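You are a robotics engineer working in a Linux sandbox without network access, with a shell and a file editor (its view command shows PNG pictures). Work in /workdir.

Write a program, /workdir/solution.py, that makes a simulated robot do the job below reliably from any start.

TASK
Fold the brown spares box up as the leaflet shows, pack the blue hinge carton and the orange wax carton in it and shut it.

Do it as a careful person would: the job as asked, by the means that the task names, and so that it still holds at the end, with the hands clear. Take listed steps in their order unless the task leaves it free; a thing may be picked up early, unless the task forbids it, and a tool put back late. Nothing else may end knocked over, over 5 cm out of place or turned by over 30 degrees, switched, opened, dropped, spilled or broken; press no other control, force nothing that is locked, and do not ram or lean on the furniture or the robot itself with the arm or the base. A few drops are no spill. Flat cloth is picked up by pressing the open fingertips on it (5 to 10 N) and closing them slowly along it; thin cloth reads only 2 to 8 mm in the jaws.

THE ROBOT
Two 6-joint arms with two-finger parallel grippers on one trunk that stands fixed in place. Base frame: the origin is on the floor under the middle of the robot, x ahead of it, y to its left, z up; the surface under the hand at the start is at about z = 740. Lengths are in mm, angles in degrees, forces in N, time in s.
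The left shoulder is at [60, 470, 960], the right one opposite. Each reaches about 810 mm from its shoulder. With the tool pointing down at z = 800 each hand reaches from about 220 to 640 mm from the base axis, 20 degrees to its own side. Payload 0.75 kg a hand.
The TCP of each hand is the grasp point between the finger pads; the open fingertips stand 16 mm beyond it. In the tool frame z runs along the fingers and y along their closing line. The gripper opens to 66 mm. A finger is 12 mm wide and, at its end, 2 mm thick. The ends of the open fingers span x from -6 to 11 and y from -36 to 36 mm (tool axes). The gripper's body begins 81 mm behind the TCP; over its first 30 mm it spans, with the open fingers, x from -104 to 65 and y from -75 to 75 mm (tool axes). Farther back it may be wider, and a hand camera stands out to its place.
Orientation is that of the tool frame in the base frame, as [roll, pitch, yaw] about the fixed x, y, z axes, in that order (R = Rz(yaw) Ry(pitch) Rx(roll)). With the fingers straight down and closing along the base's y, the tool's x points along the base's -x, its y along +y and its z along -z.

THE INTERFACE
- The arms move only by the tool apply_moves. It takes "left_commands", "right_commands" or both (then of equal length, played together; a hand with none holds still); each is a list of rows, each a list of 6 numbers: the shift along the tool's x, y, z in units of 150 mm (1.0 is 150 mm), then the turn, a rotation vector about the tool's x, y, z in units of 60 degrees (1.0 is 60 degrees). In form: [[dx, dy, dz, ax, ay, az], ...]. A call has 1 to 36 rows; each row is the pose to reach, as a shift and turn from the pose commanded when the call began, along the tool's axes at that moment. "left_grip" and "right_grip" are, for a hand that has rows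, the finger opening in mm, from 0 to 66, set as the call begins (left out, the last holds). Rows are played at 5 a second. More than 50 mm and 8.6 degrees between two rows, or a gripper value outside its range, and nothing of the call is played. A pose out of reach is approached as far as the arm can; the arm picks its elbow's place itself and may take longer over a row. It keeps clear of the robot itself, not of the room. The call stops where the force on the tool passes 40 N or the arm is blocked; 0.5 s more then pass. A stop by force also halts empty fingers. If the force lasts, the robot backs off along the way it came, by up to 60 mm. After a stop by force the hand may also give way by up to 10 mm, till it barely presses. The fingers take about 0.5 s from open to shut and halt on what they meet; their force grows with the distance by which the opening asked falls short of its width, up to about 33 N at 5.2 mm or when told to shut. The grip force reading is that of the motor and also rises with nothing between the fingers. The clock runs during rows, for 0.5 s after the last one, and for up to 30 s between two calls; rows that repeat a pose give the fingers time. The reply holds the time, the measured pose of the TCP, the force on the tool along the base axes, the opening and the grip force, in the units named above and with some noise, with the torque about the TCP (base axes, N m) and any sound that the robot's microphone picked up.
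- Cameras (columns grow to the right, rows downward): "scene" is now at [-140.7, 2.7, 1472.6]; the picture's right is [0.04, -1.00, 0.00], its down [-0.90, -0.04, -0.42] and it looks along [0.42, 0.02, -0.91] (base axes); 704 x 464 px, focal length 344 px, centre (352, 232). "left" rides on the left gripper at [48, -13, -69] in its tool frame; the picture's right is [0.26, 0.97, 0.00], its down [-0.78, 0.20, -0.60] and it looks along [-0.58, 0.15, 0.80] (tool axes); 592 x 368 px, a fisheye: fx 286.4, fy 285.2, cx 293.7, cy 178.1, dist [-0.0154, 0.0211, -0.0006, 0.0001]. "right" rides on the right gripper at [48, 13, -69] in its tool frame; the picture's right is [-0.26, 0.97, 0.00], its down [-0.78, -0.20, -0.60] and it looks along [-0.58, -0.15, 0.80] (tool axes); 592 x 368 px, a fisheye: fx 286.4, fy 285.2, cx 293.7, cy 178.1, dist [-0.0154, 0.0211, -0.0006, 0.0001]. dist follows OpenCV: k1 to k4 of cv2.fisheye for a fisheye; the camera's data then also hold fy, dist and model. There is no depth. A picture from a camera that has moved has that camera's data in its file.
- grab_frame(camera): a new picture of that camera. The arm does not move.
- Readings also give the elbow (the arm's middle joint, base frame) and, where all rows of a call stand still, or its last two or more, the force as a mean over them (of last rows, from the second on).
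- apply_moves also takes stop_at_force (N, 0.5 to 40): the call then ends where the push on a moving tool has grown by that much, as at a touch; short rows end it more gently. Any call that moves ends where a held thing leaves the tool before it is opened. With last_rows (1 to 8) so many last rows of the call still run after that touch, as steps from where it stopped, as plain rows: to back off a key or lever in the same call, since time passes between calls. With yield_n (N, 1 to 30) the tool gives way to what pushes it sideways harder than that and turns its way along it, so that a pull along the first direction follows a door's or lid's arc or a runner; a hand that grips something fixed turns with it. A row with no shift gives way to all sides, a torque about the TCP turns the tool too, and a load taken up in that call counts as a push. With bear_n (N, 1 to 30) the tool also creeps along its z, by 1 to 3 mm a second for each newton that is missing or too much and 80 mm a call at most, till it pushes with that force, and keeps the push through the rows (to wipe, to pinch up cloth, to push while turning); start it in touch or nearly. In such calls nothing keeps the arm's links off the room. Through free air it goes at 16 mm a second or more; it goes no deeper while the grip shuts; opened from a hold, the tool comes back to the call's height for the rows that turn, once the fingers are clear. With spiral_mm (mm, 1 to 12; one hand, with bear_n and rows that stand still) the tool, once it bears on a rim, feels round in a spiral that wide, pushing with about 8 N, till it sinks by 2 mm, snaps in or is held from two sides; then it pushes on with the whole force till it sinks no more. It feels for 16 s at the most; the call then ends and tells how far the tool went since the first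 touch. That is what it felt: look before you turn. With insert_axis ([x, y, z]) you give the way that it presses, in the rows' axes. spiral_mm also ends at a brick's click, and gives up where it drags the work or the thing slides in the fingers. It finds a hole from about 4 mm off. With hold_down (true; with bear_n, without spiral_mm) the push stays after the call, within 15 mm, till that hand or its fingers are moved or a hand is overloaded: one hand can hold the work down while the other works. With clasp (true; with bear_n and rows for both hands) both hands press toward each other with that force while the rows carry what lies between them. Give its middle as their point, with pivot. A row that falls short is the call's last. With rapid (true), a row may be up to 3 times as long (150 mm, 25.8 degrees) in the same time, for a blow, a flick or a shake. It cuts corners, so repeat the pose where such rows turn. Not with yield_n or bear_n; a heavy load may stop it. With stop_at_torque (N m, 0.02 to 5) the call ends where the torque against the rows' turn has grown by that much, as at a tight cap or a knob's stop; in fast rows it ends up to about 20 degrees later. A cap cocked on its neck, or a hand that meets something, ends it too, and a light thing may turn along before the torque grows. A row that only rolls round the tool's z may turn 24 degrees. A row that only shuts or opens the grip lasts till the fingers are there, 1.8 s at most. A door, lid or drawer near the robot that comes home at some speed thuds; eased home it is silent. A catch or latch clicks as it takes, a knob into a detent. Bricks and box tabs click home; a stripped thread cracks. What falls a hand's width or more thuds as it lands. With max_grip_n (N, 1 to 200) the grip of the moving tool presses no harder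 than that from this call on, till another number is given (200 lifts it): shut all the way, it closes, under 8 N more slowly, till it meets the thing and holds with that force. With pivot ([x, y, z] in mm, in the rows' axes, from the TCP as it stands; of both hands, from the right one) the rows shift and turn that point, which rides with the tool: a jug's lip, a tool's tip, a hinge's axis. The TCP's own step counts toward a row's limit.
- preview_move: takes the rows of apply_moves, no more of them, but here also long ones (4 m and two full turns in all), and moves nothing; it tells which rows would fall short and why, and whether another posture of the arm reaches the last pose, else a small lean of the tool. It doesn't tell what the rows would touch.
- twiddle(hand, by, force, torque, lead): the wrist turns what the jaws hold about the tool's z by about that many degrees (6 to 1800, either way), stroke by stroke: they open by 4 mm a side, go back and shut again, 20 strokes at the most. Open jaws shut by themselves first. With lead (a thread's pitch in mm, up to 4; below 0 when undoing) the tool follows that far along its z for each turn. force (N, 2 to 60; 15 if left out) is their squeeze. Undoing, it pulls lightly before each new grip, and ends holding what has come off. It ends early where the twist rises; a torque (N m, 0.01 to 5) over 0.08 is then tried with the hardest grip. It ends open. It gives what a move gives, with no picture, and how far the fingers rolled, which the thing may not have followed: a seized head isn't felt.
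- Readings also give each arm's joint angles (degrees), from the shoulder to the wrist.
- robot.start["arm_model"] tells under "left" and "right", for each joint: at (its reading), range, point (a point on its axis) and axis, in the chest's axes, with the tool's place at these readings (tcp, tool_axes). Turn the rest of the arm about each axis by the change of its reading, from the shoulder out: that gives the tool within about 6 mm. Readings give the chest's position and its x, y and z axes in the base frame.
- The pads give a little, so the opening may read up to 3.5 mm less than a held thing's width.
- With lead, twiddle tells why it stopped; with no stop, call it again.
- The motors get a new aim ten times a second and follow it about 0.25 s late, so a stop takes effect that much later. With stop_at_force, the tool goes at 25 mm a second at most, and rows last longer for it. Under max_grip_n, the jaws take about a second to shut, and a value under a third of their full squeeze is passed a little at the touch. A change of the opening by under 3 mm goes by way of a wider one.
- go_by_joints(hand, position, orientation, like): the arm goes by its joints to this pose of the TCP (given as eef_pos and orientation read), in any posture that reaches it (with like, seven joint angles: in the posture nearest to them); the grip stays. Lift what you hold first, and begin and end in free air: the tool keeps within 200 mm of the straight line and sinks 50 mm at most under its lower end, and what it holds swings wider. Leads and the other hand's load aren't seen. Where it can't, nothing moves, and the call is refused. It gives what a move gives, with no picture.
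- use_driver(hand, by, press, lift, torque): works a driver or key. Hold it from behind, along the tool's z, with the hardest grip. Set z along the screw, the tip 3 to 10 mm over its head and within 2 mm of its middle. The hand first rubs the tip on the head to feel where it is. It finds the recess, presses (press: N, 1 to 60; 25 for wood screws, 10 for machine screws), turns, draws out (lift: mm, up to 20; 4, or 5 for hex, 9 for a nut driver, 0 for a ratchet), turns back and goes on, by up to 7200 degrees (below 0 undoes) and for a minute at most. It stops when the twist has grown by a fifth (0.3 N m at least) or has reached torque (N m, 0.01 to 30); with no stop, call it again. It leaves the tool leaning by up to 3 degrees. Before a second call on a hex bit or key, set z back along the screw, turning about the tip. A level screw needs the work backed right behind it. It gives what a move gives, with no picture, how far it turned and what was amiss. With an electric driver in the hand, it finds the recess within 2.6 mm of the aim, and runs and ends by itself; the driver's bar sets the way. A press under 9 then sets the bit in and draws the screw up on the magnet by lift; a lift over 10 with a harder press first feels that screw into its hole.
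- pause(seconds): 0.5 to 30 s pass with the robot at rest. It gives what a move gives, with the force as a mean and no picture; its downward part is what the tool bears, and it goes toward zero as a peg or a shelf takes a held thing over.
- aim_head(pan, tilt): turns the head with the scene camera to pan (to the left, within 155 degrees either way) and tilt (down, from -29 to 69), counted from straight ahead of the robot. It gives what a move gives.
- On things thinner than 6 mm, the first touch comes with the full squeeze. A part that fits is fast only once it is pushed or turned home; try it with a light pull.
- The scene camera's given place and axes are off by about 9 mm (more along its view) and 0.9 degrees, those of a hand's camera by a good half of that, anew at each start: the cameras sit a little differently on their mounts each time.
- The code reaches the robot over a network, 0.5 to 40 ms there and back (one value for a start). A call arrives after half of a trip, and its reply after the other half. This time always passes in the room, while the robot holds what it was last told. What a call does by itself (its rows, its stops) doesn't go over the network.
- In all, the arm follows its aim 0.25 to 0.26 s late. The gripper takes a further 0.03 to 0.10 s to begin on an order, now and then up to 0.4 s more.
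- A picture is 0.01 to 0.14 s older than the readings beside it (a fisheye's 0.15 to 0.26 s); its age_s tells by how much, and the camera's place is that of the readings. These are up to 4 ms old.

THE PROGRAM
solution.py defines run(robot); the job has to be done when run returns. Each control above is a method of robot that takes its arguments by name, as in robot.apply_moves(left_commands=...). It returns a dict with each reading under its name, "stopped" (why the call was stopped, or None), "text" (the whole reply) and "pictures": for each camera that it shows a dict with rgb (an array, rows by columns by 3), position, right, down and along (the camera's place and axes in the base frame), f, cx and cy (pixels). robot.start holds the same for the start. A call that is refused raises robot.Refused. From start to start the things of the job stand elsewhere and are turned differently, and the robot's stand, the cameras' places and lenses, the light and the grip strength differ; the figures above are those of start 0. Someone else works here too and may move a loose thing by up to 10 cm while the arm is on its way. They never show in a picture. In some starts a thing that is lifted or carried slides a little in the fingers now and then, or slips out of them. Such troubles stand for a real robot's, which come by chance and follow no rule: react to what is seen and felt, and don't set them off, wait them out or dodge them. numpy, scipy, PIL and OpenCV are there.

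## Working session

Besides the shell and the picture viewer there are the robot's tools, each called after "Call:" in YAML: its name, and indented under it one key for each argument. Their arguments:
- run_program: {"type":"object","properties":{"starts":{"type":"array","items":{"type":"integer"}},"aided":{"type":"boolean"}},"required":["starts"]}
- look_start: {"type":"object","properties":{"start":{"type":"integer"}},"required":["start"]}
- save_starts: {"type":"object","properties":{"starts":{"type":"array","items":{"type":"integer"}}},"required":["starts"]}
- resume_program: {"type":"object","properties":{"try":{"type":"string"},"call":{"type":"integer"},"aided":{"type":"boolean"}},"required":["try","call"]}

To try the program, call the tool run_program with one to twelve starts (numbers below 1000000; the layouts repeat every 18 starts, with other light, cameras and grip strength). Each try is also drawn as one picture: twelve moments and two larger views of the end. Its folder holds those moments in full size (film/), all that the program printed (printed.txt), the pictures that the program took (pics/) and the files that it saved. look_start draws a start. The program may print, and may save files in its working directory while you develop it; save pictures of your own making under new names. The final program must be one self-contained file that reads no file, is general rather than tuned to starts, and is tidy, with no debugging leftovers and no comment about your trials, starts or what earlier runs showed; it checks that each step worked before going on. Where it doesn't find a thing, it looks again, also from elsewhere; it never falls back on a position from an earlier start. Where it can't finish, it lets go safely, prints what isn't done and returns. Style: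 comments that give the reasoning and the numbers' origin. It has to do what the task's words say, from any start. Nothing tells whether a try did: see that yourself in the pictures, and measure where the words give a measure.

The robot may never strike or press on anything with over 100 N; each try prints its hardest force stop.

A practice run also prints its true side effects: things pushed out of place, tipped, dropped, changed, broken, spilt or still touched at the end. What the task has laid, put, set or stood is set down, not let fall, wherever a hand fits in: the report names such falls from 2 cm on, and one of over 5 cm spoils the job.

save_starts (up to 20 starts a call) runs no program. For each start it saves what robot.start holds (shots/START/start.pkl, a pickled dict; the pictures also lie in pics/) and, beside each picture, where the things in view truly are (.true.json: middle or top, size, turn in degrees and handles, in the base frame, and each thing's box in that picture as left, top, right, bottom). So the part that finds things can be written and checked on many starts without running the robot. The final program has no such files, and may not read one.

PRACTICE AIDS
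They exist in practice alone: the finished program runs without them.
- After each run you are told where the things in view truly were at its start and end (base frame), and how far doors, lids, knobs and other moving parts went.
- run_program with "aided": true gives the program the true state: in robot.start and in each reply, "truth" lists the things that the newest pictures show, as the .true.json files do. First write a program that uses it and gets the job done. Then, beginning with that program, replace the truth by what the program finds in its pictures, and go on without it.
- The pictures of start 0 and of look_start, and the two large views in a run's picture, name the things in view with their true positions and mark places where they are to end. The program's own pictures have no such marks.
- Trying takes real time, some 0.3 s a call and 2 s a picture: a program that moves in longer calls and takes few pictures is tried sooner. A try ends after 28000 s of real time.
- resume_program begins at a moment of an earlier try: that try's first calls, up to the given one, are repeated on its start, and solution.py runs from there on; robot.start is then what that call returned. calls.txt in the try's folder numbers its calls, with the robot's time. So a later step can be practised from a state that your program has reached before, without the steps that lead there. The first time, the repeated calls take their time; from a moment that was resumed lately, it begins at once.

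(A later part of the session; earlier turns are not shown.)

```bash
cd /workdir && sed -n 420,880p solution.py
```

```text
        probes = pixels[:, None] + offsets[:, None] * normals[:, None]
        layers = map_numbers(kind, normals, twist)[:, None] + 0 * offsets
        return map_coordinates(self.maps, [layers, probes[..., 1], probes[..., 0]], float, order=1) / LEVELS

    def match(self, shape, span, pose=None):
        """For each expected mark the strongest fitting line within span pixels across it."""
        marks, local, kind, sense = self.expected(shape, pose)
        pixels, normals = self.lines(shape, marks, local, sense, pose)
        offsets = np.arange(-span - 1.5, span + 1.6, 0.25)
        profiles = self.profiles(kind, pixels, normals, offsets)
        # A parabola through the values a pixel to either side places the peak between pixels.
        best, rows = profiles[:, 4:-4].argmax(1) + 4, np.arange(len(marks))
        before, peak, after = (profiles[rows, best + k] for k in (-4, 0, 4))
        shift = offsets[best] + (after - before) / (4 * peak - 2 * before - 2 * after + 1e-9)
        found = (peak > 0.35) & (peak > before) & (peak > after) & (np.abs(shift) < span)
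        return marks[found], local[found], sense[found], (pixels + shift[:, None] * normals)[found], len(marks)

    def misfit(self, shape, matched, pose=None):
        marks, local, sense, found, _ = matched
        pixels, normals = self.lines(shape, marks, local, sense, pose)
        return ((found - pixels) * normals).sum(1)

    def agreement(self, box, pose=None):
        """How many marks have their line within a pixel, and how many should show."""
        matched = self.match(Shape(box), 3, pose)
        return int((np.abs(self.misfit(Shape(box), matched, pose)) < 1).sum()), matched[-1]

    def support(self, box, name, pose):
        """How well the picture supports the angle of one fold, in marks; a mark on nothing costs 0.2.

        Grain and shading also raise the line maps. So a line counts only by what it has more than
        2 pixels to either side and than turned by 30 degrees. Marks that fall on one line share it."""
        shape = Shape(box)
        marks, local, kind, sense = self.expected(shape, pose)
        (pixels, normals), offsets = self.lines(shape, marks, local, sense, pose), np.arange(-2, 2.1, 0.5)
        own, *rivals = (self.profiles(kind, pixels, normals, offsets + aside, twist)
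                        for aside, twist in ((0, 0), (2, 0), (-2, 0), (0, 2), (0, -2)))
        support = (np.clip(2 * (own - np.max(rivals, 0)), 0, 1) * np.exp(-(offsets / 1.2) ** 2 / 2)).max(1)
        own_crease = (MARK_PANEL[marks] == NAMES.index(name)) & (MARK_SORT[marks] == CREASE)
        gaps = pixels - pixels[:, None]
        distances = (gaps ** 2).sum(2) / 9 + (gaps * normals).sum(2) ** 2 / 2
        sharing = (np.exp(-distances / 2) * (np.abs(normals @ normals.T) > cos(25))).sum(1)
        return ((support - 0.2) / sharing)[~own_crease].sum()

    def lenient_maps(self, slack):
        """Line maps, in percent, that forgive slack pixels; capped, and zero on average over any clutter."""
        disc, lenient = cv2.getStructuringElement(cv2.MORPH_ELLIPSE, (2 * slack + 1,) * 2), np.empty_like(self.maps)
        for i, layer in enumerate(self.maps):
            widened = cv2.dilate(np.clip(layer * np.float32(100 / LEVELS), 0, 120), disc)
            lenient[i] = np.rint(widened - cv2.blur(widened, (25, 25)))
        return lenient

    def scores(self, box, lenient, shifts, panels):
        """How well the picture supports these panels at each shift; a mark on nothing costs 0.1."""
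        shape = Shape(box)
        expected = self.expected(shape)
        wanted = np.isin(NAMES, panels)[MARK_PANEL[expected[0]]]
        marks, local, kind, sense = (part[wanted] for part in expected)
        layers = map_numbers(kind, self.lines(shape, marks, local, sense)[1])
        points, scores = shape.points(marks, local), []
        for first in range(0, len(shifts), 200):    # in parts, to spare memory
            pixels = self.pixels(points + shifts[first:first + 200, None])
            column, row = np.clip(pixels + 0.5, 0, self.size - 1).astype(int).transpose(2, 0, 1)
            scores.append((lenient[layers, row, column] / 100 - 0.1).sum(1))
        return np.concatenate(scores)


def search_place(views, box, reach, swing, panels=NAMES):
    """Try the box all over a square on the table and a range of yaws, coarsely and then finely."""
    for reach, swing, step, slack in ((reach, swing, 8, 2), (9, 3, 3, 1)):
        grid = np.arange(-(reach // step), reach // step + 1) * step
        shifts = np.array([vec(x, y, 0) for x in grid for y in grid])
        # At the blank's rim, 230 mm out, a yaw step of step / 4 degrees is as long as a grid step.
        yaws = box['yaw'] + np.linspace(-swing, swing, 2 * int(np.ceil(4 * swing / step)) + 1)
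        scores = np.zeros((len(yaws), len(shifts)))
        for view in views:
            lenient = view.lenient_maps(slack)
            scores += [view.scores({**box, 'yaw': yaw}, lenient, shifts, panels) for yaw in yaws]
        i, j = np.unravel_index(scores.argmax(), scores.shape)
        box = {**box, 'x': box['x'] + shifts[j, 0], 'y': box['y'] + shifts[j, 1], 'yaw': yaws[i]}
    return box


def search_fold(views, poses, box, name):
    """Try one fold at all angles; each 40 degrees from the expected one needs one more mark's support."""
    expected = box.get(name, 0)
    angles = np.arange(-72 if 'ear' in name else -12, 125, 1.5 if name in ('back', 'lid') else 3)
    scores = [sum(view.support({**box, name: angle}, name, pose) for view, pose in zip(views, poses))
              for angle in angles]
    return {**box, name: angles[np.argmax(scores - np.abs(angles - expected) / 40)]}


def adjust(views, build, spread, spans, start=None):
    """Least-squares fit of numbers x, a priori 0 +- spread, to the lines in the views.

    build(x) gives the box state and each view's camera pose. Lines are matched anew for each
    span; the Cauchy loss keeps shadows and wood grain from pulling."""
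    x = np.zeros(len(spread)) if start is None else start
    for span in spans:
        box, poses = build(x)
        matches = [view.match(Shape(box), span, pose) for view, pose in zip(views, poses)]

        def residuals(x):
            box, poses = build(x)
            shape = Shape(box)
            misfits = np.concatenate([view.misfit(shape, matched, pose)
                                      for view, matched, pose in zip(views, matches, poses)])
            return np.r_[np.sign(misfits) * np.sqrt(np.log1p((4 * misfits / span) ** 2)), x / spread]

        x = least_squares(residuals, x, x_scale=spread, max_nfev=12, ftol=1e-4).x
    return x


def camera_on_box(view, box, pose):
    """The camera pose near the given one at which the picture fits the box best."""
    change = adjust([view], lambda x: (box, [nudged(pose, x)]), vec(15, 15, 15, 3, 3, 3), (7, 4, 3, 2))
    return nudged(pose, change)


def refine(views, box, folds, spans):
    """Fit the box's place and these folds; gives the box state and each view's camera pose."""
    keys, frame = ['x', 'y', 'yaw', *folds], box_frame(box)

    def build(x):
        return ({**box, **{key: box[key] + change for key, change in zip(keys, x)}},
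                [compose(nudged(frame, change), relative(frame, view.pose))
                 for view, change in zip(views, x[len(keys):].reshape(-1, 6))])

    # Calibration on the flat blank leaves each camera a little free to swing round the box.
    spread = np.r_[np.full(len(keys), 3.), np.tile([0.5, 0.5, 0.5, 0.3, 0.3, 0.1], len(views))]
    return build(adjust(views, build, spread, spans))


def fit_box(views, box, unsure):
    """The box state near the given one that fits the views, and the share of marks that agree with it."""
    box, poses = refine(views, box, [], (4,))
    for name in unsure:
        box = search_fold(views, poses, box, name)
    # The long walls and the lid keep creeping by a few degrees; all else rests or is locked.
    creeping = [name for name in ('front', 'back', 'lid') if name in box and name not in unsure]
    box, poses = refine(views, box, unsure + creeping, (4, 2.5, 2))
    agreeing, showing = np.sum([view.agreement(box, pose) for view, pose in zip(views, poses)], 0)
    return box, agreeing / max(showing, 60)


def follow(views, expected, unsure):
    """Fit the box where it is expected; while that fits poorly, also nearby, and as far off as someone
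    may have moved it. That search goes by the panels whose folds are known."""
    sure = []
    for name, (parent, _) in PANELS.items():
        if parent is None or parent in sure and name not in unsure:
            sure.append(name)
    best = fit_box(views, expected, unsure)
    for good, reach, swing in ((0.75, 24, 6), (0.6, 136, 40)):
        if best[1] < good:
            moved = search_place(views, expected, reach, swing, sure)
            best = max(best, fit_box(views, moved, unsure), key=lambda fit: fit[1])
    return best


# ----------------------------------------------------------------------------- finding the cartons

# Each carton's hand, its size, and the weights on log R, G, B that tell it from wood and board,
# with about half of its difference from them as the threshold.
CARTONS = {'blue hinge carton': ('left', vec(100, 52, 19), (-1, 0, 1.15), 0.58),
           'orange wax carton': ('right', vec(90, 45, 18), (1.1, -1, 0), 0.27)}
CELL = 2.0                          # mm per cell of the top view


def find_carton(view, name, box, base=TABLE):
    """The carton's x, y and yaw if it lies flat at height base, and how well its outline fits (0 to 1).

    The picture is redrawn as a top view of the plane of the carton's top. There the carton
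    covers its top face and its foot as seen through that plane."""
    _, size, weights, threshold = CARTONS[name]
    corner, top, eye = vec(170, -660), base + size[2], view.pose[0]
    cells = np.stack(np.meshgrid(np.arange(280), np.arange(660)), -1)
    points = np.dstack([corner + cells * CELL, np.full(cells.shape[:2], top)])
    colour = np.log(view.rgb + np.float32(5)) @ np.float32(weights)
    colour = cv2.remap(colour, view.pixels(points).astype(np.float32), None, cv2.INTER_LINEAR)
    sparse = points[::2, ::2].reshape(-1, 3)
    visible = (view.open_to(sparse) & ~Shape(box).hides(eye, sparse)).reshape(330, 140).repeat(2, 0).repeat(2, 1)
    if not visible.any():
        return None, 0
    distance = np.linalg.norm(points - box_frame(box)[0], axis=-1)
    near_box = visible & (distance <= np.median(distance[visible]))       # mostly table and board
    colour = (colour - np.median(colour[near_box])) / threshold
    # Closing joins the mask up over the carton's white print.
    mask = cv2.morphologyEx((visible & (colour > 1)).astype(np.uint8), cv2.MORPH_CLOSE, np.ones((5, 5)))
    face = np.array([(1, 1), (1, -1), (-1, -1), (-1, 1)]) * size[:2] / 2

    def filled(outline):
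        hull = cv2.convexHull(np.rint(outline * 16).astype(np.int32))
        return (cv2.fillConvexPoly(np.zeros_like(mask), hull, 1, shift=4) > 0) & visible

    def mismatch(place, blob):
        upper = place[:2] + face @ rot(UP, place[2])[:2, :2].T
        lower = upper + (eye[:2] - upper) * size[2] / (eye[2] - base)
        model = filled((np.vstack([upper, lower]) - corner) / CELL)
        return 1 - np.count_nonzero(model & blob) / np.count_nonzero(model | blob)

    best = None, 0
    for contour in cv2.findContours(mask, cv2.RETR_EXTERNAL, cv2.CHAIN_APPROX_SIMPLE)[0]:
        blob = filled(contour[:, 0])
        area = np.count_nonzero(blob) * CELL ** 2 / (size[0] * size[1])
        if 0.55 < area < 2.5 and np.percentile(colour[blob], 85) > 1.35:
            start = min((vec(*points[blob].mean(0)[:2], yaw) for yaw in range(0, 180, 10)),
                        key=lambda place: mismatch(place, blob))
            fit = minimize(mismatch, start, args=(blob,), method='Nelder-Mead',
                           options={'initial_simplex': start + 8 * np.eye(4, 3), 'xatol': 0.3, 'fatol': 0.01})
            if 1 - fit.fun > best[1]:
                best = dict(zip(('x', 'y', 'yaw'), fit.x)), 1 - fit.fun
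    return best


# ----------------------------------------------------------------------------- moving the arms

TIP = vec(2, 0, 16)                 # middle between the fingertips, in the tool frame
OPEN, FULL = 66, 200                # widest opening; the max_grip_n that lifts the limit
# The joints are soft. From their readings against their commands: stiffness in N m per degree,
# sag in degrees per N m of the arm's weight, and the lag by friction in degrees.
STIFFNESS = vec(1.3, 4.2, 4, 0.95, 1, 0.25)
SAG = vec(0, 0.132, 0.118, 0.75, 0.4, 0)
LAG, LAG_PER_LOAD = vec(0.16, 0, 0.4, 0.2, 0.22, 0.15), vec(0, 0.1, 0, 0, 0, 0)
# Likely size of an arm's reading errors: joint zeros, place of the arm, seat of its camera.
ERROR_SPREAD = vec(2, 0.7, 0.7, 4, 2, 2, 3, 3, 1, 4, 4, 5, 0.4, 0.4, 0.4)


def to(place=None, axes=None, push=(0, 0, 0)):
    """A waypoint in the box frame: fingertip place, tool axes (None keeps either) and force in N."""
    return place, axes, vec(*push)


def pointing(azimuth, dip, roll=0):
    """Tool axes for fingers that point along azimuth and dip below level; at roll 0 the camera is below."""
    return rot(UP, azimuth) @ rot(Y, dip) @ TOOL_AXES @ rot(UP, roll)


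class Arm:
    """One arm: where it truly is, and what to command so that it gets where it should."""

    def __init__(self, hand, start):
        self.hand, self.tip, self.errors = hand, TIP, np.zeros(15)
        self.holding = None         # how it holds the box down
        self.load = None            # the carton in its jaws, and the fingertips' pose in that carton's frame
        self.read(start)
        self.mount = relative(self.stated, stated_pose(start['pictures'][hand]))
        self.settle()

    @property
    def pins_blank(self):
        return bool(self.holding) and self.holding[0] == 'press'

    def read(self, reply):
        self.stated = (vec(*reply[self.hand + '_eef_pos']),
                       Rotation.from_euler('xyz', reply[self.hand + '_orientation'], degrees=True).as_matrix())
        self.opening = reply[self.hand + '_grip_width']
        # Pose and joint angles are rounded separately, so their mean is finer than either.
        self.q = np.delete(vec(*reply[self.hand + '_joint angles']), 2)
        if self.q[2] > 20:
            self.q += np.clip(joints_for(self.hand, self.stated, self.q) - self.q, -0.15, 0.15) / 2

    def settle(self):
        """Take the present pose as the goal, without any push."""
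        self.command, self.aimed, self.goal = self.stated, self.q, self.true_pose(self.q)
        self.push, self.heading = np.zeros(3), np.zeros(6)

    def true_pose(self, q, errors=None):
        errors = self.errors if errors is None else errors
        p, R = tool_pose(self.hand, q + errors[:6])
        return p + errors[6:9], R

    def camera_pose(self, q, errors):
        return nudged(compose(self.true_pose(q, errors), self.mount), errors[9:])

    def readings_for(self, pose, near=None):
        return joints_for(self.hand, (pose[0] - self.errors[6:9], pose[1]), near) - self.errors[:6]

    def aim(self, pose, push):
        """The pose to command so that, despite sag and friction, the tool gets there and pushes so."""
        q = self.readings_for(pose, self.aimed)
        self.heading = np.clip(self.heading + (q - self.aimed) / 0.12, -1, 1)
        self.aimed, self.goal, self.push = q, pose, push
        (p, R), axes, points = chain(self.hand, q)
        weight = weight_torques(self.hand, q)
        torques = np.cross(axes, (p + R @ self.tip - points) / 1000) @ push
        lead = self.heading * (LAG + LAG_PER_LOAD * np.abs(weight)) - SAG * weight + torques / STIFFNESS
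        return tool_pose(self.hand, q + lead)


class Rig:
    """Both arms and the cameras, worked in the frame of the box."""

    def __init__(self, robot):
        self.robot = robot
        self.arms = {hand: Arm(hand, robot.start) for hand in SIDE}
        self.box = {'x': 0, 'y': 0, 'yaw': 0}
        self.scene_error = np.zeros(6)
        self.clicks = 0
        for hand, arm in self.arms.items():
            self.by_joints(hand, arm.aim(arm.goal, arm.push), arm.q)

    def call(self, control, **arguments):
        reply = getattr(self.robot, control)(**arguments)
        for arm in self.arms.values():
            arm.read(reply)
        self.clicks += str(reply.get('heard')).count('click')
        return reply

    def by_joints(self, hand, command, like):
        self.arms[hand].command = command
        return self.call('go_by_joints', hand=hand, position=command[0].tolist(), like=np.insert(like, 2, 0).tolist(),
                         orientation=Rotation.from_matrix(command[1]).as_euler('xyz', degrees=True).tolist())

    def in_base(self, hand, place, axes):
        return compose(box_frame(self.box), (place - axes @ self.arms[hand].tip, axes))

    def where(self, hand, measured=False):
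        """The fingertip's goal, or its measured pose, in the box frame."""
        arm = self.arms[hand]
        p, R = relative(box_frame(self.box), arm.true_pose(arm.q) if measured else arm.goal)
        return p + R @ arm.tip, R

    def path(self, hand, ways, step=30):
        """Straight lines through the waypoints, as base-frame poses and pushes for one row each."""
        yaw = rot(UP, self.box['yaw'])
        pose, push, path = self.where(hand), self.arms[hand].push, []
        for place, axes, new_push in ways:
            new_pose = pose[0] if place is None else place, pose[1] if axes is None else axes
            for t in np.linspace(0, 1, steps_needed(pose, new_pose, step, min(step / 1.5, 6.5)) + 1)[1:]:
                path.append((self.in_base(hand, *between(pose, new_pose, t)), push + (yaw @ new_push - push) * t))
            pose, push = new_pose, yaw @ new_push
        return path

    def play(self, paths, patience=4, **options):
        """Run one path for each given hand, all in step."""
        last, rows = {hand: self.arms[hand].command for hand in paths}, []
        for i in range(max(map(len, paths.values()))):
            new = {hand: self.arms[hand].aim(*path[min(i, len(path) - 1)]) for hand, path in paths.items()}
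            count = max(steps_needed(last[hand], new[hand], 49, 8.4) for hand in paths)    # the limits of a row
            rows += [(i, {hand: between(last[hand], new[hand], t) for hand in paths})
                     for t in np.linspace(0, 1, count + 1)[1:]]
            last = new
        for first in range(0, len(rows), 30):
            batch, commands = rows[first:first + 30], {}
            for hand in paths:
                changes = [relative(self.arms[hand].command, row[hand]) for _, row in batch]
                commands[hand + '_commands'] = [np.r_[p / 150, turn_vector(R) / 60].tolist() for p, R in changes]
                self.arms[hand].command = batch[-1][1][hand]
            reply = self.call('apply_moves', **commands, **options)
            stopped = reply['stopped'] or next((key for key in reply if 'out of reach' in key), None)
            if stopped:
                i = batch[int(stopped.split()[3]) - 1 if 'in row' in stopped else -1][0]
                rest = {hand: path[min(i, len(path) - 1):] for hand, path in paths.items()}
                return self.go_on(rest, stopped, patience, options)

    def go_on(self, paths, stopped, patience, options):
        """Play the rest after a harmless stop: card that folds away from the jaws counts as a lost
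        load, and an intended push can pass the force limit, as the joints' friction adds to its reading."""
        aims = {hand: paths.get(hand, [(arm.goal, arm.push)]) for hand, arm in self.arms.items()}
        overloaded = [hand for hand in SIDE if 'force' in stopped and hand in stopped and aims[hand][0][1].any()]
        if not patience or not (overloaded or 'held thing' in stopped) or any(self.arms[hand].load for hand in paths):
            raise Trouble(stopped)
        for hand in overloaded:
            aims[hand] = [(pose, 0.7 * push) for pose, push in aims[hand]]
        # Any stop makes both arms give up their commands, so they get them anew, the holding one first.
        for hand in sorted(SIDE, key=lambda hand: hand in paths):
            arm = self.arms[hand]
            if hand in paths:
                arm.aimed = arm.q
            self.by_joints(hand, arm.aim(*aims[hand][0]), arm.q)
        self.play({hand: aims[hand] for hand in paths}, patience - 1, **options)

    def move(self, hand, *ways, grip=None, squeeze=FULL, step=30):
        """Move the fingertip through waypoints, step mm a row; the jaws go to grip as it starts."""
        options = {} if grip is None else {hand + '_grip': float(grip), 'max_grip_n': squeeze}
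        self.play({hand: self.path(hand, ways or [to()], step)}, **options)

    def lift(self, hand, height):
        self.move(hand, to(self.where(hand)[0] + height * UP))

    def travel(self, hand, place, axes, grip=None):
        """Go through free air by the joints, which keeps the wrist within its ranges."""
        arm, pose = self.arms[hand], self.in_base(hand, place, axes)
        start, end = arm.aimed, arm.readings_for(pose)
        if start[4] * end[4] < 0 or min(abs(start[4]), abs(end[4])) < 15:
            # Rows cannot lead the wrist through its straight posture.
            arm.aimed = end - np.sign(end - start)
            stopped = self.by_joints(hand, arm.aim(pose, np.zeros(3)), end)['stopped']
            if stopped:
                raise Trouble(stopped)
            start = end
        count = int(np.abs((end - start) * vec(2, 2, 1.5, 1, 1, 0.8)).max() / 6) + 1
        path = [(arm.true_pose(q), np.zeros(3)) for q in np.linspace(start, end, count + 1)[1:]]
        self.play({hand: path}, **({} if grip is None else {hand + '_grip': float(grip)}))
        if np.linalg.norm(arm.true_pose(arm.q)[0] - pose[0]) > 3.5:
            # Rows count from a command that cannot be read; a miss in free air means it has drifted.
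            self.by_joints(hand, arm.command, end)

    def can_reach(self, hand, place, axes):
        """Whether a pose is within reach and the joints' ranges, and clear of chest plate and leaflet."""
        pose = self.in_base(hand, place, axes)
        if not 150 < np.linalg.norm(pose[0] - HAND * pose[1][:, 2] - shoulder(hand)) < 588:
            return False
        q = self.arms[hand].readings_for(pose)
        # Corners of the finger rail, the camera and the bracket opposite it. The chest plate ends at
        # x = 176 and z = 850; the leaflet leans back from about x = 650, and from beyond any work.
        corners = [(x, k * y, z) for x, y, z in ((-30, 76, -80), (30, 76, -80), (68, 28, -66), (-118, 21, -99))
                   for k in (1, -1)]
        x, _, z = (pose[0] + np.array(corners) @ pose[1].T).T
        return (q[1] < 67 and q[4] < 122 and max(abs(q[3]), abs(q[5])) < 170
                and not ((x < 182) & (z < 850) | (x > max(630, pose[0][0] + 30) + 0.3 * (z - TABLE))).any())

    def view(self, camera):
        picture = self.robot.grab_frame(camera=camera)['pictures'][camera]
        spheres = np.vstack([arm_spheres(hand, arm.q + arm.errors[:6], arm.opening) + vec(*arm.errors[6:9], 0)
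                             for hand, arm in self.arms.items()])
        if camera == 'scene':
            return View(picture, nudged(stated_pose(picture), self.scene_error), spheres)
        arm = self.arms[camera]
        return View(picture, arm.camera_pose(arm.q, arm.errors), spheres)

    def views(self, *cameras):
        # Pictures are up to 0.26 s old, so the arms first get time to come to rest.
        self.call('pause', seconds=0.5)
        return [self.view(camera) for camera in cameras]


# ----------------------------------------------------------------------------- the job

# Where the box is put for each stage (x, y, yaw). Each place lets both hands reach their work,
# keeps them off the chest plate and keeps the lid short of the leaflet that stands behind it.
PLACE_FOR_BACK, PLACE_FOR_FRONT = vec(315, 25, 20), vec(348, 20, 14)
PLACE_FOR_SIDES, PLACE_FOR_LID = vec(425, 0, 0), vec(380, 0, 0)
# Where each hand's carton waits: just outside the 250 mm circle that the blank's sides sweep.
PARKING = {'left': {'x': 325, 'y': 440, 'yaw': 90}, 'right': {'x': 290, 'y': -290, 'yaw': 90}}
LOW = 14                            # height at which cartons are carried over the table
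WALL = {'front': -1, 'back': 1}
# Calibration views, for the right hand: aim point (u, v) on the blank, distance of the fingertips,
# azimuth off the line from the shoulder, dip and roll. They vary every joint as the work does.
CALIBRATION_VIEWS = [(40, -70, 200, 0, 80, 0), (0, -130, 110, 0, 88, 120), (80, -20, 170, 50, 50, 150),
                     (120, -40, 190, 50, 38, 10), (60, 30, 130, 20, 62, -40), (130, -110, 130, 0, 88, -130),
                     (110, -80, 170, -50, 55, -60), (20, -150, 120, -20, 80, 30)]


def place_of(thing):
    return vec(thing['x'], thing['y'], thing['yaw'])


def distance(place, other):
    """How far apart two places of the box are; a degree moves its edges by about 3 mm."""
    return np.abs((place - other) * (1, 1, 3)).max()


def placed(box, place):
    return {**box, 'x': place[0], 'y': place[1], 'yaw': place[2]}


class Job(Rig):

    def __init__(self, robot):
```

```bash
cd /workdir && sed -n 880,1300p solution.py
```

```text
    def __init__(self, robot):
        super().__init__(robot)
        self.parked = set()

    # ------------------------------------------------------------------------- looking

    def look(self, *hands, unsure=None, closely=False):
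        """Fit the box to new pictures; unsure gives the folds that have changed, with their likely angles.

        Returns how far the box lies from where it was thought to be."""
        unsure = unsure or {}
        expected = self.box = {**self.box, **unsure}
        for close, cameras in ((self.close_views(*hands) if closely else [], hands), ([], SIDE)):
            box, share = follow(close + self.views('scene', *cameras), expected, list(unsure))
            if share > 0.35:
                self.box = box
                return distance(place_of(box), place_of(expected))
        raise Trouble('the box is not to be seen')

    def close_views(self, hand):
        """Two views of the hand's side of the box; from afar an ear hardly stands out against the board."""
        s, views = SIDE[hand], []
        for place, azimuth in ((vec(-90, 165 * s, 105), -55), (vec(-15, 160 * s, 115), -90)):
            self.travel(hand, place, pointing(azimuth * s, 73), OPEN)
            views += self.views(hand)
        self.stand_by(hand)
        return views

    def hover(self, hand, place, axes, grip, unsure=None):
        """Stop short of the work and look from there, until the box is where the hand was aimed."""
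        for _ in range(4):
            self.travel(hand, place, axes, grip)
            if self.look(hand, unsure=unsure) < 15:
                return
        raise Trouble('the box keeps moving')

    def require(self, name, angle):
        if self.box[name] < angle:
            raise Trouble(f'the {name} fold stands at only {self.box[name]:.0f} degrees')

    def stand_by(self, hand):
        """Beside the box, out of the scene camera's view of it, with the hand's camera on it."""
        s = SIDE[hand]
        self.let_go(hand)
        self.arms[hand].tip = TIP
        middle = Shape(self.box).points(slice(None), MARK_PLACE).mean(0)
        axes = pointing(-s * np.interp(middle[0], [350, 450], [92, 75]), 62)
        self.travel(hand, *relative(box_frame(self.box), (vec(350, 290 * s, TABLE + 190), axes)), OPEN)

    def find_blank(self):
        """Find the flat blank with the scene camera, turning the head if need be."""
        for pan in (0, 25, -25):
            self.call('aim_head', pan=pan, tilt=55)
            view, = self.views('scene')
            box = search_place([view], {'x': 350, 'y': 0, 'yaw': 0}, 240, 60)
            agreeing, showing = view.agreement(box, camera_on_box(view, box, view.pose))
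            if agreeing > max(0.5 * showing, 60):
                self.box = box
                return view
        raise Trouble('the flat blank is not to be seen')

    def calibration_views(self, hand):
        s, views = SIDE[hand], []
        origin = relative(box_frame(self.box), (shoulder(hand), np.eye(3)))[0]
        for u, v, gap, azimuth, dip, roll in CALIBRATION_VIEWS:
            target = vec(u, -s * v, 0)
            outward = unit((target - origin) * (1, 1, 0))
            axes = pointing(np.degrees(np.arctan2(outward[1], outward[0])) - s * azimuth, dip, -s * roll)
            for inward in (0, 30, -30, 60, -60, 90, 120, 160):
                place = target - gap * axes[:, 2] - inward * outward
                if self.can_reach(hand, place, axes):
                    self.travel(hand, place, axes)
                    views.append((hand, *self.views(hand), self.arms[hand].q))
                    break
        self.stand_by(hand)
        return views

    def survey(self):
        """Find the blank, and use it as a target to calibrate both arms and all three cameras."""
        for hand in SIDE:
            self.stand_by(hand)
        self.find_blank()
        before = place_of(self.box)
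        shots = self.calibration_views('left') + self.calibration_views('right')
        scene = self.find_blank()
        if np.abs(place_of(self.box) - before).max() > 5:
            raise Trouble('the blank was moved during calibration')
        self.calibrate(shots, scene)

    def calibrate(self, shots, scene):
        rough, views = self.box, [view for _, view, _ in shots]
        spread = np.r_[20, 20, 2, ERROR_SPREAD, ERROR_SPREAD]

        def errors(x):
            return {'left': x[3:18], 'right': x[18:]}

        def build(x):
            return (placed(rough, place_of(rough) + x[:3]),
                    [self.arms[hand].camera_pose(q, errors(x)[hand]) for hand, _, q in shots])

        def pose_misfit(x, found):
            box, poses = build(x)
            gaps = [relative(relative(box_frame(box), poses[i]), pose) for i, pose in found.items()]
            return np.concatenate([np.r_[p / 3, turn_vector(R)] for p, R in gaps] + [x / spread])

        # At first the stated camera poses are too far off to match lines by. So each picture is
        # searched on its own, and the arms are fitted to the poses of those that fit well.
        x = np.zeros(len(spread))
        for reach, swing in ((64, 8), (24, 4)):
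            box, poses = build(x)
            found = {}
            for i, view in enumerate(views):
                view.pose = poses[i]
                seen = search_place([view], box, reach, swing)
                pose = camera_on_box(view, seen, view.pose)
                agreeing, showing = view.agreement(seen, pose)
                if agreeing > max(0.68 * showing, 30):
                    found[i] = relative(box_frame(seen), pose)
            x = least_squares(pose_misfit, x, args=(found,), loss='soft_l1', x_scale=spread, max_nfev=20).x
        x = adjust(views, build, spread, (4, 2.5, 2), x)
        box, poses = build(x)
        shares = [np.divide(*np.add(view.agreement(box, pose), (0, 1))) for view, pose in zip(views, poses)]
        for hand in SIDE:
            if sum(share > 0.6 for share, shot in zip(shares, shots) if shot[0] == hand) < 5:
                raise Trouble(f'the pictures of the {hand} hand do not fit together')
        for hand, arm in self.arms.items():
            arm.errors = errors(x)[hand]
            arm.goal = arm.true_pose(arm.aimed)
        stated = stated_pose(scene.picture)
        p, R = relative(stated, compose(box_frame(box), relative(box_frame(rough), scene.pose)))
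        self.scene_error = adjust([scene], lambda y: (box, [nudged(stated, y)]), vec(9, 9, 14, 1, 1, 1),
                                  (6, 3, 2, 2), np.r_[p, turn_vector(R)])
        self.box = box

    # ------------------------------------------------------------------------- holding the box

    def upright(self, hand, place, closing, lean=0):
        """Axes for fingers that point down, leaning away from the shoulder, and close along closing;
        of the two ways round, the one that turns the wrist less."""
        frame = box_frame(self.box)
        azimuth = np.degrees(np.arctan2(closing[0], -closing[1]))
        if pointing(azimuth, 0)[:, 2] @ (place - frame[1].T @ (shoulder(hand) - frame[0])) < 0:
            azimuth += 180
        return pointing(azimuth, 90 - lean)

    def press(self, hand, u, v, force, height=CARD, dip=51):
        """Pin the blank to the table with shut fingers that slant in from the hand's own side."""
        arm, place, ways = self.arms[hand], vec(u, v, height), []
        if not arm.holding:
            arm.tip, axes = vec(7.5, 0, 16), pointing(-103 * SIDE[hand], dip)
            self.travel(hand, place + 40 * (UP - axes[:, 2]), axes, 0)
            ways = [to(place + 12 * UP), to(place + 4 * UP), to(place)]
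        elif arm.holding != ('press', u, v):
            # With only its front wall up, the blank would tip onto its lid; so the fingers stay low.
            ways = [to(), to(self.where(hand)[0] + 7 * UP), to(place + 7 * UP), to(place)]
        self.move(hand, *ways, to(push=-force * UP))
        arm.holding = 'press', u, v

    def clamp_front(self, hand, v, destination):
        """Hold the box by its front wall, v mm to the hand's side, after sliding it to a destination."""
        arm, s = self.arms[hand], SIDE[hand]
        if arm.holding == ('clamp', v):
            return
        if not self.arms[OTHER[hand]].pins_blank:
            self.stand_by(OTHER[hand])
        self.let_go(hand)
        # The tips stay 10 mm above the packed cartons, and the hand comes and goes by the front,
        # since the bent flap overhangs the box.
        arm.tip, place, axes = TIP, vec(-66.5, v * s, 32), pointing(-90 * s, 75, 180)
        self.hover(hand, place + (-35, 30 * s, 67), axes, 44)
        self.move(hand, to(place + 42 * UP, axes), to(place))
        self.move(hand, grip=0)
        if not 0.8 < arm.opening < 6:
            raise Trouble('the front wall is not in the jaws')
        if self.arms[OTHER[hand]].pins_blank:
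            self.stand_by(OTHER[hand])
        if distance(place_of(self.box), destination) > 12:
            self.drag(hand, place + UP, axes, destination)
        self.move(hand, to(push=-8 * UP))
        arm.holding = 'clamp', v

    def drag(self, hand, place, axes, *destinations):
        """Slide the box, held at the given pose, through places on the table."""
        ways, last = [], place_of(self.box)
        for destination in destinations:
            count = int(np.abs((destination - last) * (1, 1, 4)).max() / 18) + 1
            ways += [to(*relative(box_frame(self.box), compose(box_frame(placed({}, stop)), (place, axes))))
                     for stop in np.linspace(last, destination, count + 1)[1:]]
            last = destination
        self.move(hand, *ways)
        self.box = placed(self.box, last)

    def let_go(self, hand):
        arm = self.arms[hand]
        if not arm.holding:
            return
        place, axes = self.where(hand)
        if arm.holding[0] == 'clamp':
            self.move(hand)
            self.move(hand, to(), to(), to(), to(place + 42 * UP), to(place + (-35, 30 * SIDE[hand], 67)), grip=30)
        else:
            self.move(hand, to(), to(place + 9 * UP), to(place + 40 * (UP - axes[:, 2])))
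        arm.holding = None

    def way_out(self, hand):
        """Waypoints that take an empty hand clear: over the lid, over the walls or out to its side."""
        (place, axes), s = self.where(hand), SIDE[hand]
        if 'flap' in self.box and abs(place[1]) < 45 and place[2] > 55:
            return [to(place - 50 * axes[:, 2]), to(vec(place[0] - 20, 50 * s, 235)), to(vec(0, 160 * s, 235))]
        if axes[2, 2] < -sin(35):
            return [to(place + max(110 - place[2], 0) * UP)]
        return [to(place + max(190 - abs(place[1]), 0) * s * Y)]

    def back_off(self):
        """After trouble: stop pushing, put down what is held and draw the hands out the way they came in."""
        self.call('pause', seconds=0.5)
        for hand, arm in sorted(self.arms.items(), key=lambda item: bool(item[1].holding)):
            if not arm.pins_blank:
                arm.tip = TIP
                arm.settle()
            self.by_joints(hand, arm.aim(arm.goal, arm.push), arm.q)
            if arm.load and arm.opening > 38:
                place = self.where(hand)[0]
                self.lift(hand, max(100 - place[2], 0) * (abs(place[1]) < 170))
                self.put_aside(hand)
            elif not arm.holding:
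                arm.load = None
                self.move(hand, grip=min(OPEN, arm.opening + 16))
                self.move(hand, *self.way_out(hand))
            if not arm.pins_blank:
                self.stand_by(hand)

    # ------------------------------------------------------------------------- front and back wall

    def crank(self, hand, name, u, crease, length, axes):
        """Give a flat end panel a first bend, so that a finger can get at it.

        Nothing gets under board that lies on the table. So the jaws span the panel: one tip pins
        its crease, the other presses on its cut edge, and the hand rocks 30 degrees about the
        first. The edge comes up by friction, and the panel keeps about a third of that angle."""
        arm, s = self.arms[hand], SIDE[hand]
        place, down = vec(u, s * (crease + length + 4 - 66.3), CARD), -14 * UP
        inner, low_edge = -np.sign(s * axes[1, 1]), 7.5 if axes[2, 0] < 0 else -3.3
        # Rocked 2.6 degrees outward, the outer tip stands on the table as the inner one meets the board.
        arm.tip, landing = vec(low_edge, 33.3 * inner, 16), rot(X, -2.6 * s) @ axes
        self.hover(hand, place + 70 * UP, landing, OPEN)
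        self.move(hand, to(place + 12 * UP, landing), to(place + 4 * UP), to(place), to(push=down))
        arm.tip = vec(low_edge, 31 * inner, 16)
        self.move(hand, *[to(place, push=down)] * 4, grip=52, squeeze=12)
        self.move(hand, to(place, rot(X, 30 * s) @ axes, down))
        held = arm.opening > 56.5                   # a tip that slips off the edge closes to about 54
        arm.tip = vec(low_edge, 33.3 * inner, 16)
        self.move(hand, *[to(place, push=-4 * UP)] * 2, to(place + 4 * UP, rot(X, 15 * s) @ axes),
                  to(place + 50 * UP, axes), grip=OPEN)
        self.box[name] = 10 if held else 0
        if not held:
            raise Trouble(f'the finger slipped off the {name} panel')

    def ear_axes(self, hand, wall):
        return self.upright(hand, vec(90 * WALL[wall], 105 * SIDE[hand], 0), Y, 15 if wall == 'back' else -8)

    def take_ear(self, hand, wall, *destinations):
        """Crank an ear up, grip it from edge to edge (56 mm) and slide the blank by it."""
        arm, s, k, ear = self.arms[hand], SIDE[hand], WALL[wall], f'{hand} {wall} ear'
        if self.box.get(ear, 0) < 7:
            self.crank(hand, ear, 88 * k, 105, 63, self.ear_axes(hand, wall))
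        # The tips stay just above the neighbouring flat panel, and the raised ear is between them.
        arm.tip, place = TIP, vec(96.7 * k, 136 * s, 5.3)
        axes = self.upright(hand, place, X)
        self.hover(hand, place + 70 * UP, axes, OPEN, {ear: self.box[ear]})
        self.require(ear, 4)
        self.move(hand, to(place + 10 * UP, axes), to(place))
        self.move(hand, grip=44)
        if not 51 < arm.opening < 60:
            raise Trouble(f'the {ear} is not in the jaws')
        self.drag(hand, place + 2 * UP, axes, *destinations)
        return place, axes

    def fetch_blank(self):
        """Where the right hand cannot reach its back ear, the left hand first brings the blank over."""
        self.arms['right'].tip = TIP
        if not self.can_reach('right', vec(97, -120, 5), pointing(0, 90)):
            self.take_ear('left', 'back', vec(*PLACE_FOR_BACK[:2], self.box['yaw']), PLACE_FOR_BACK - (0, 0, 8))
            self.press('right', 30, -10, 16)        # a fingertip may be wedged in the slit beside the ear
            self.move('left', grip=OPEN)
            self.move('left', to(self.where('left')[0] + 45 * Y))
            self.lift('left', 60)
            for hand in SIDE:
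                self.stand_by(hand)
            self.look()

    def start_wall(self, wall):
        """Bend a long wall by its ear, as far as the hand can tilt; about 20 degrees of that stay."""
        hand, k = 'right', WALL[wall]
        if self.box.get(wall, 0) > 13:
            return
        self.let_go('left')
        # The blank is drawn in before it is turned, so that its lid does not sweep far back.
        route = [vec(*PLACE_FOR_BACK[:2], self.box['yaw']), PLACE_FOR_BACK] if wall == 'back' else [PLACE_FOR_FRONT]
        place, axes = self.take_ear(hand, wall, *route)
        crease, peak = vec(66.5 * k, place[1], CARD / 2), 56 if wall == 'back' else 50

        def at(angle):
            # The ear is held a little raised, so that the inner tip clears the side wall beside it.
            R = rot(Y, -k * angle)
            return to(crease + R @ (place - crease + (0, 2, 7)), R @ rot(X, -6) @ axes)

        self.press('left', 12, 65, 16)
        self.move(hand, at(0), *map(at, arc(0, peak)), *[at(peak)] * 8, *map(at, arc(peak, 22)))
        self.move(hand, grip=OPEN)
        place, axes = self.where(hand)
        self.move(hand, to(place - 10 * axes[:, 2]), to(place - 80 * axes[:, 2]))
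        self.look(hand, unsure={wall: 21, f'{hand} {wall} ear': 12})
        self.require(wall, 13)

    def fold_front(self):
        """Hook a finger under the front wall and push it over. A crease keeps only about 60 % of
        the angle at which it is held for some seconds, so an upright wall takes 155 degrees."""
        hand, arm, v = 'right', self.arms['right'], -42

        def at(angle, force=1):
            if angle <= 90:             # the wall's edge slides up the slanted finger
                height = np.interp(angle, [22, 55, 70, 90], [6, 37, 45, 49])
                return to(vec(-68 - 62.5 * cos(angle), v, height), push=vec(4, 0, 2 * cos(angle)) * force)
            radius = np.interp(angle, [90, 130], [48, 55])
            return to(on_panel({'front': angle}, 'front', -66.5 - radius, v, -CARD / 2),
                      push=vec(sin(angle), 0, cos(angle)) * 5 * force)

        self.press('left', 12, 65, 13)
        start = self.box['front']
        arm.tip, place = vec(2, 33.3, 16), at(start)[0] - X * np.interp(start, [22, 60], [2, 15])
        self.travel(hand, place + 64 * UP, pointing(90, 58), OPEN)
        self.move(hand, to(place))
        self.move(hand, *map(at, arc(start, 90, 10)))
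        # Left bent inward, the cranked ear would prop the wall on the side panel. It has room to swing out
        # only now, so the hand twists about the finger behind the wall, and the other finger pushes the ear.
        at_end = to(vec(-70, -86, 34), pointing(70, 80), 2 * X)
        self.move(hand, at_end, *[to(vec(-74, -86, 30), pointing(3, 84), 2 * X)] * 6)
        self.move(hand, at_end, to(at(90)[0], pointing(90, 58), 2 * X))
        self.look(hand, unsure={'front': 88, 'right front ear': -12})       # the blank may have been dragged along
        self.require('front', 55)
        for begin, end, step in ((90, 135, 10), (135, 155, 2)):
            self.move(hand, *map(at, arc(begin, end, step)))
        self.call('pause', seconds=15)
        self.move(hand, *[at(angle, 0) for angle in arc(155, 90, 20)], to(vec(-100, v, 40)), to(vec(-100, v - 30, 90)))
        self.stand_by(hand)
        self.look(hand, unsure={'front': 90, 'left front ear': -33, 'right front ear': -33})
        self.require('front', 75)

    def fold_back(self):
        """Clamp the lid's right wing and swing back wall and lid over, past the front wall."""
        hand, arm, helper = 'right', self.arms['right'], self.arms['left']

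        def at(angle, v=120, force=0):
            # The wing's own fold and a slant of the hand keep the gripper's body off the table.
            wing, slant = np.interp(angle, [22, 150], [20, -16]), np.interp(angle, [22, 90, 150], [22, -10, -20])
            return to(on_panel({'back': angle, 'right wing': wing}, 'right wing', 208, -v),
                      rot(Y, 90 - angle) @ rot(UP, -wing) @ rot(X, slant) @ pointing(90, 0, 180),
                      force * vec(-2 * sin(angle), 0, -np.interp(angle, [22, 90], [0, 3])))

        def on_wall(angle):
            return on_panel({'back': angle}, 'back', 131, 50, -CARD / 2)

        if distance(place_of(self.box), PLACE_FOR_FRONT) > 15:      # the wing would be out of reach
            self.clamp_front(hand, 62, PLACE_FOR_FRONT)
        self.press('left', 15, 200, 16)
        self.let_go(hand)
        arm.tip, start = TIP, max(self.box['back'], 32)
        if start < 45:
            axes = rot(Y, 85) @ rot(UP, -24) @ rot(X, 22) @ pointing(90, 0, 180)
            self.travel(hand, vec(185, -200, 90), axes, OPEN)
            self.move(hand, to(vec(185, -185, 56)), to(vec(196, -120, 56)))
        else:
            self.travel(hand, *at(start, 200)[:2], OPEN)
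        self.move(hand, at(start))
        self.move(hand, grip=0, squeeze=15)
        if arm.opening < 0.8:
            raise Trouble('the wing is not in the jaws')
        for begin, end in ((start, 90), (90, 130), (130, 149)):
            self.move(hand, *[at(angle, force=1) for angle in arc(begin, end, 10)])
        self.move(hand, to(push=(1, 0, -5)))
        # From here on the lid's crease would give instead, so the left hand presses the wall itself.
        self.let_go('left')
        helper.tip = TIP
        self.travel('left', on_wall(141) + 45 * UP, pointing(-90, 58))
        self.move('left', to(on_wall(141)))
        self.play({'left': self.path('left', [to(on_wall(146), push=-12 * UP), to(on_wall(160), push=-18 * UP)], 1.2),
                   hand: self.path(hand, [to(*at(152)[:2], -3 * UP)], 1)})
        self.call('pause', seconds=15)
        self.move('left', to(on_wall(146)), to(on_wall(138)), to(on_wall(141) + 60 * UP))
        self.press('left', 15, 200, 12)
        self.move(hand, *[at(angle, force=(angle - 94) / 65) for angle in arc(152, 94)])
        self.move(hand, to(), to(), to(), at(94, 200), grip=OPEN)
        self.let_go('left')
        self.stand_by(hand)
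        self.look(hand, unsure={'back': 87, 'lid': 0, 'right wing': 0, 'left back ear': -33, 'right back ear': -33})
        self.require('back', 80)

    # ------------------------------------------------------------------------- ears and side walls

    def fold_ears(self, hand):
        """Sweep both ears of one side round their upright creases with shut fingers."""
        arm, s = self.arms[hand], SIDE[hand]
        ears = {wall: f'{hand} {wall} ear' for wall in ('back', 'front')}
        # Azimuth, dip and roll at the start and the end of the sweep; they keep the hand clear of
        # the lid, of the table and of the other hand.
        postures = {'back': vec((105, 40, 30), (62, 40, 90)), 'front': vec((70, 68, 10), (95, 38, 25))}

        def at(wall, angle, gap=3, force=0):
            folds, (first, last) = {wall: 91, ears[wall]: angle}, postures[wall] * (-s, 1, -s)
            u = WALL[wall] * (66.5 + np.interp(angle, [-10, 60], [19, 28]))
            return to(on_panel(folds, ears[wall], u, 153 * s, -CARD / 2 - gap),
                      pointing(*first + (last - first) * max(angle, 0) / 146),
                      panel_poses(folds)[ears[wall]][1][:, 2] * force)

        self.clamp_front(OTHER[hand], 62, PLACE_FOR_SIDES)
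        self.look(hand, unsure={ear: self.box.get(ear, 0) for ear in ears.values()}, closely=True)
        for wall, ear in ears.items():
            # Folding a wall over bends its ears outward, by up to 45 degrees.
            arm.tip, start = TIP, min(self.box[ear], -42)
            place, axes, _ = at(wall, start, 20)
```

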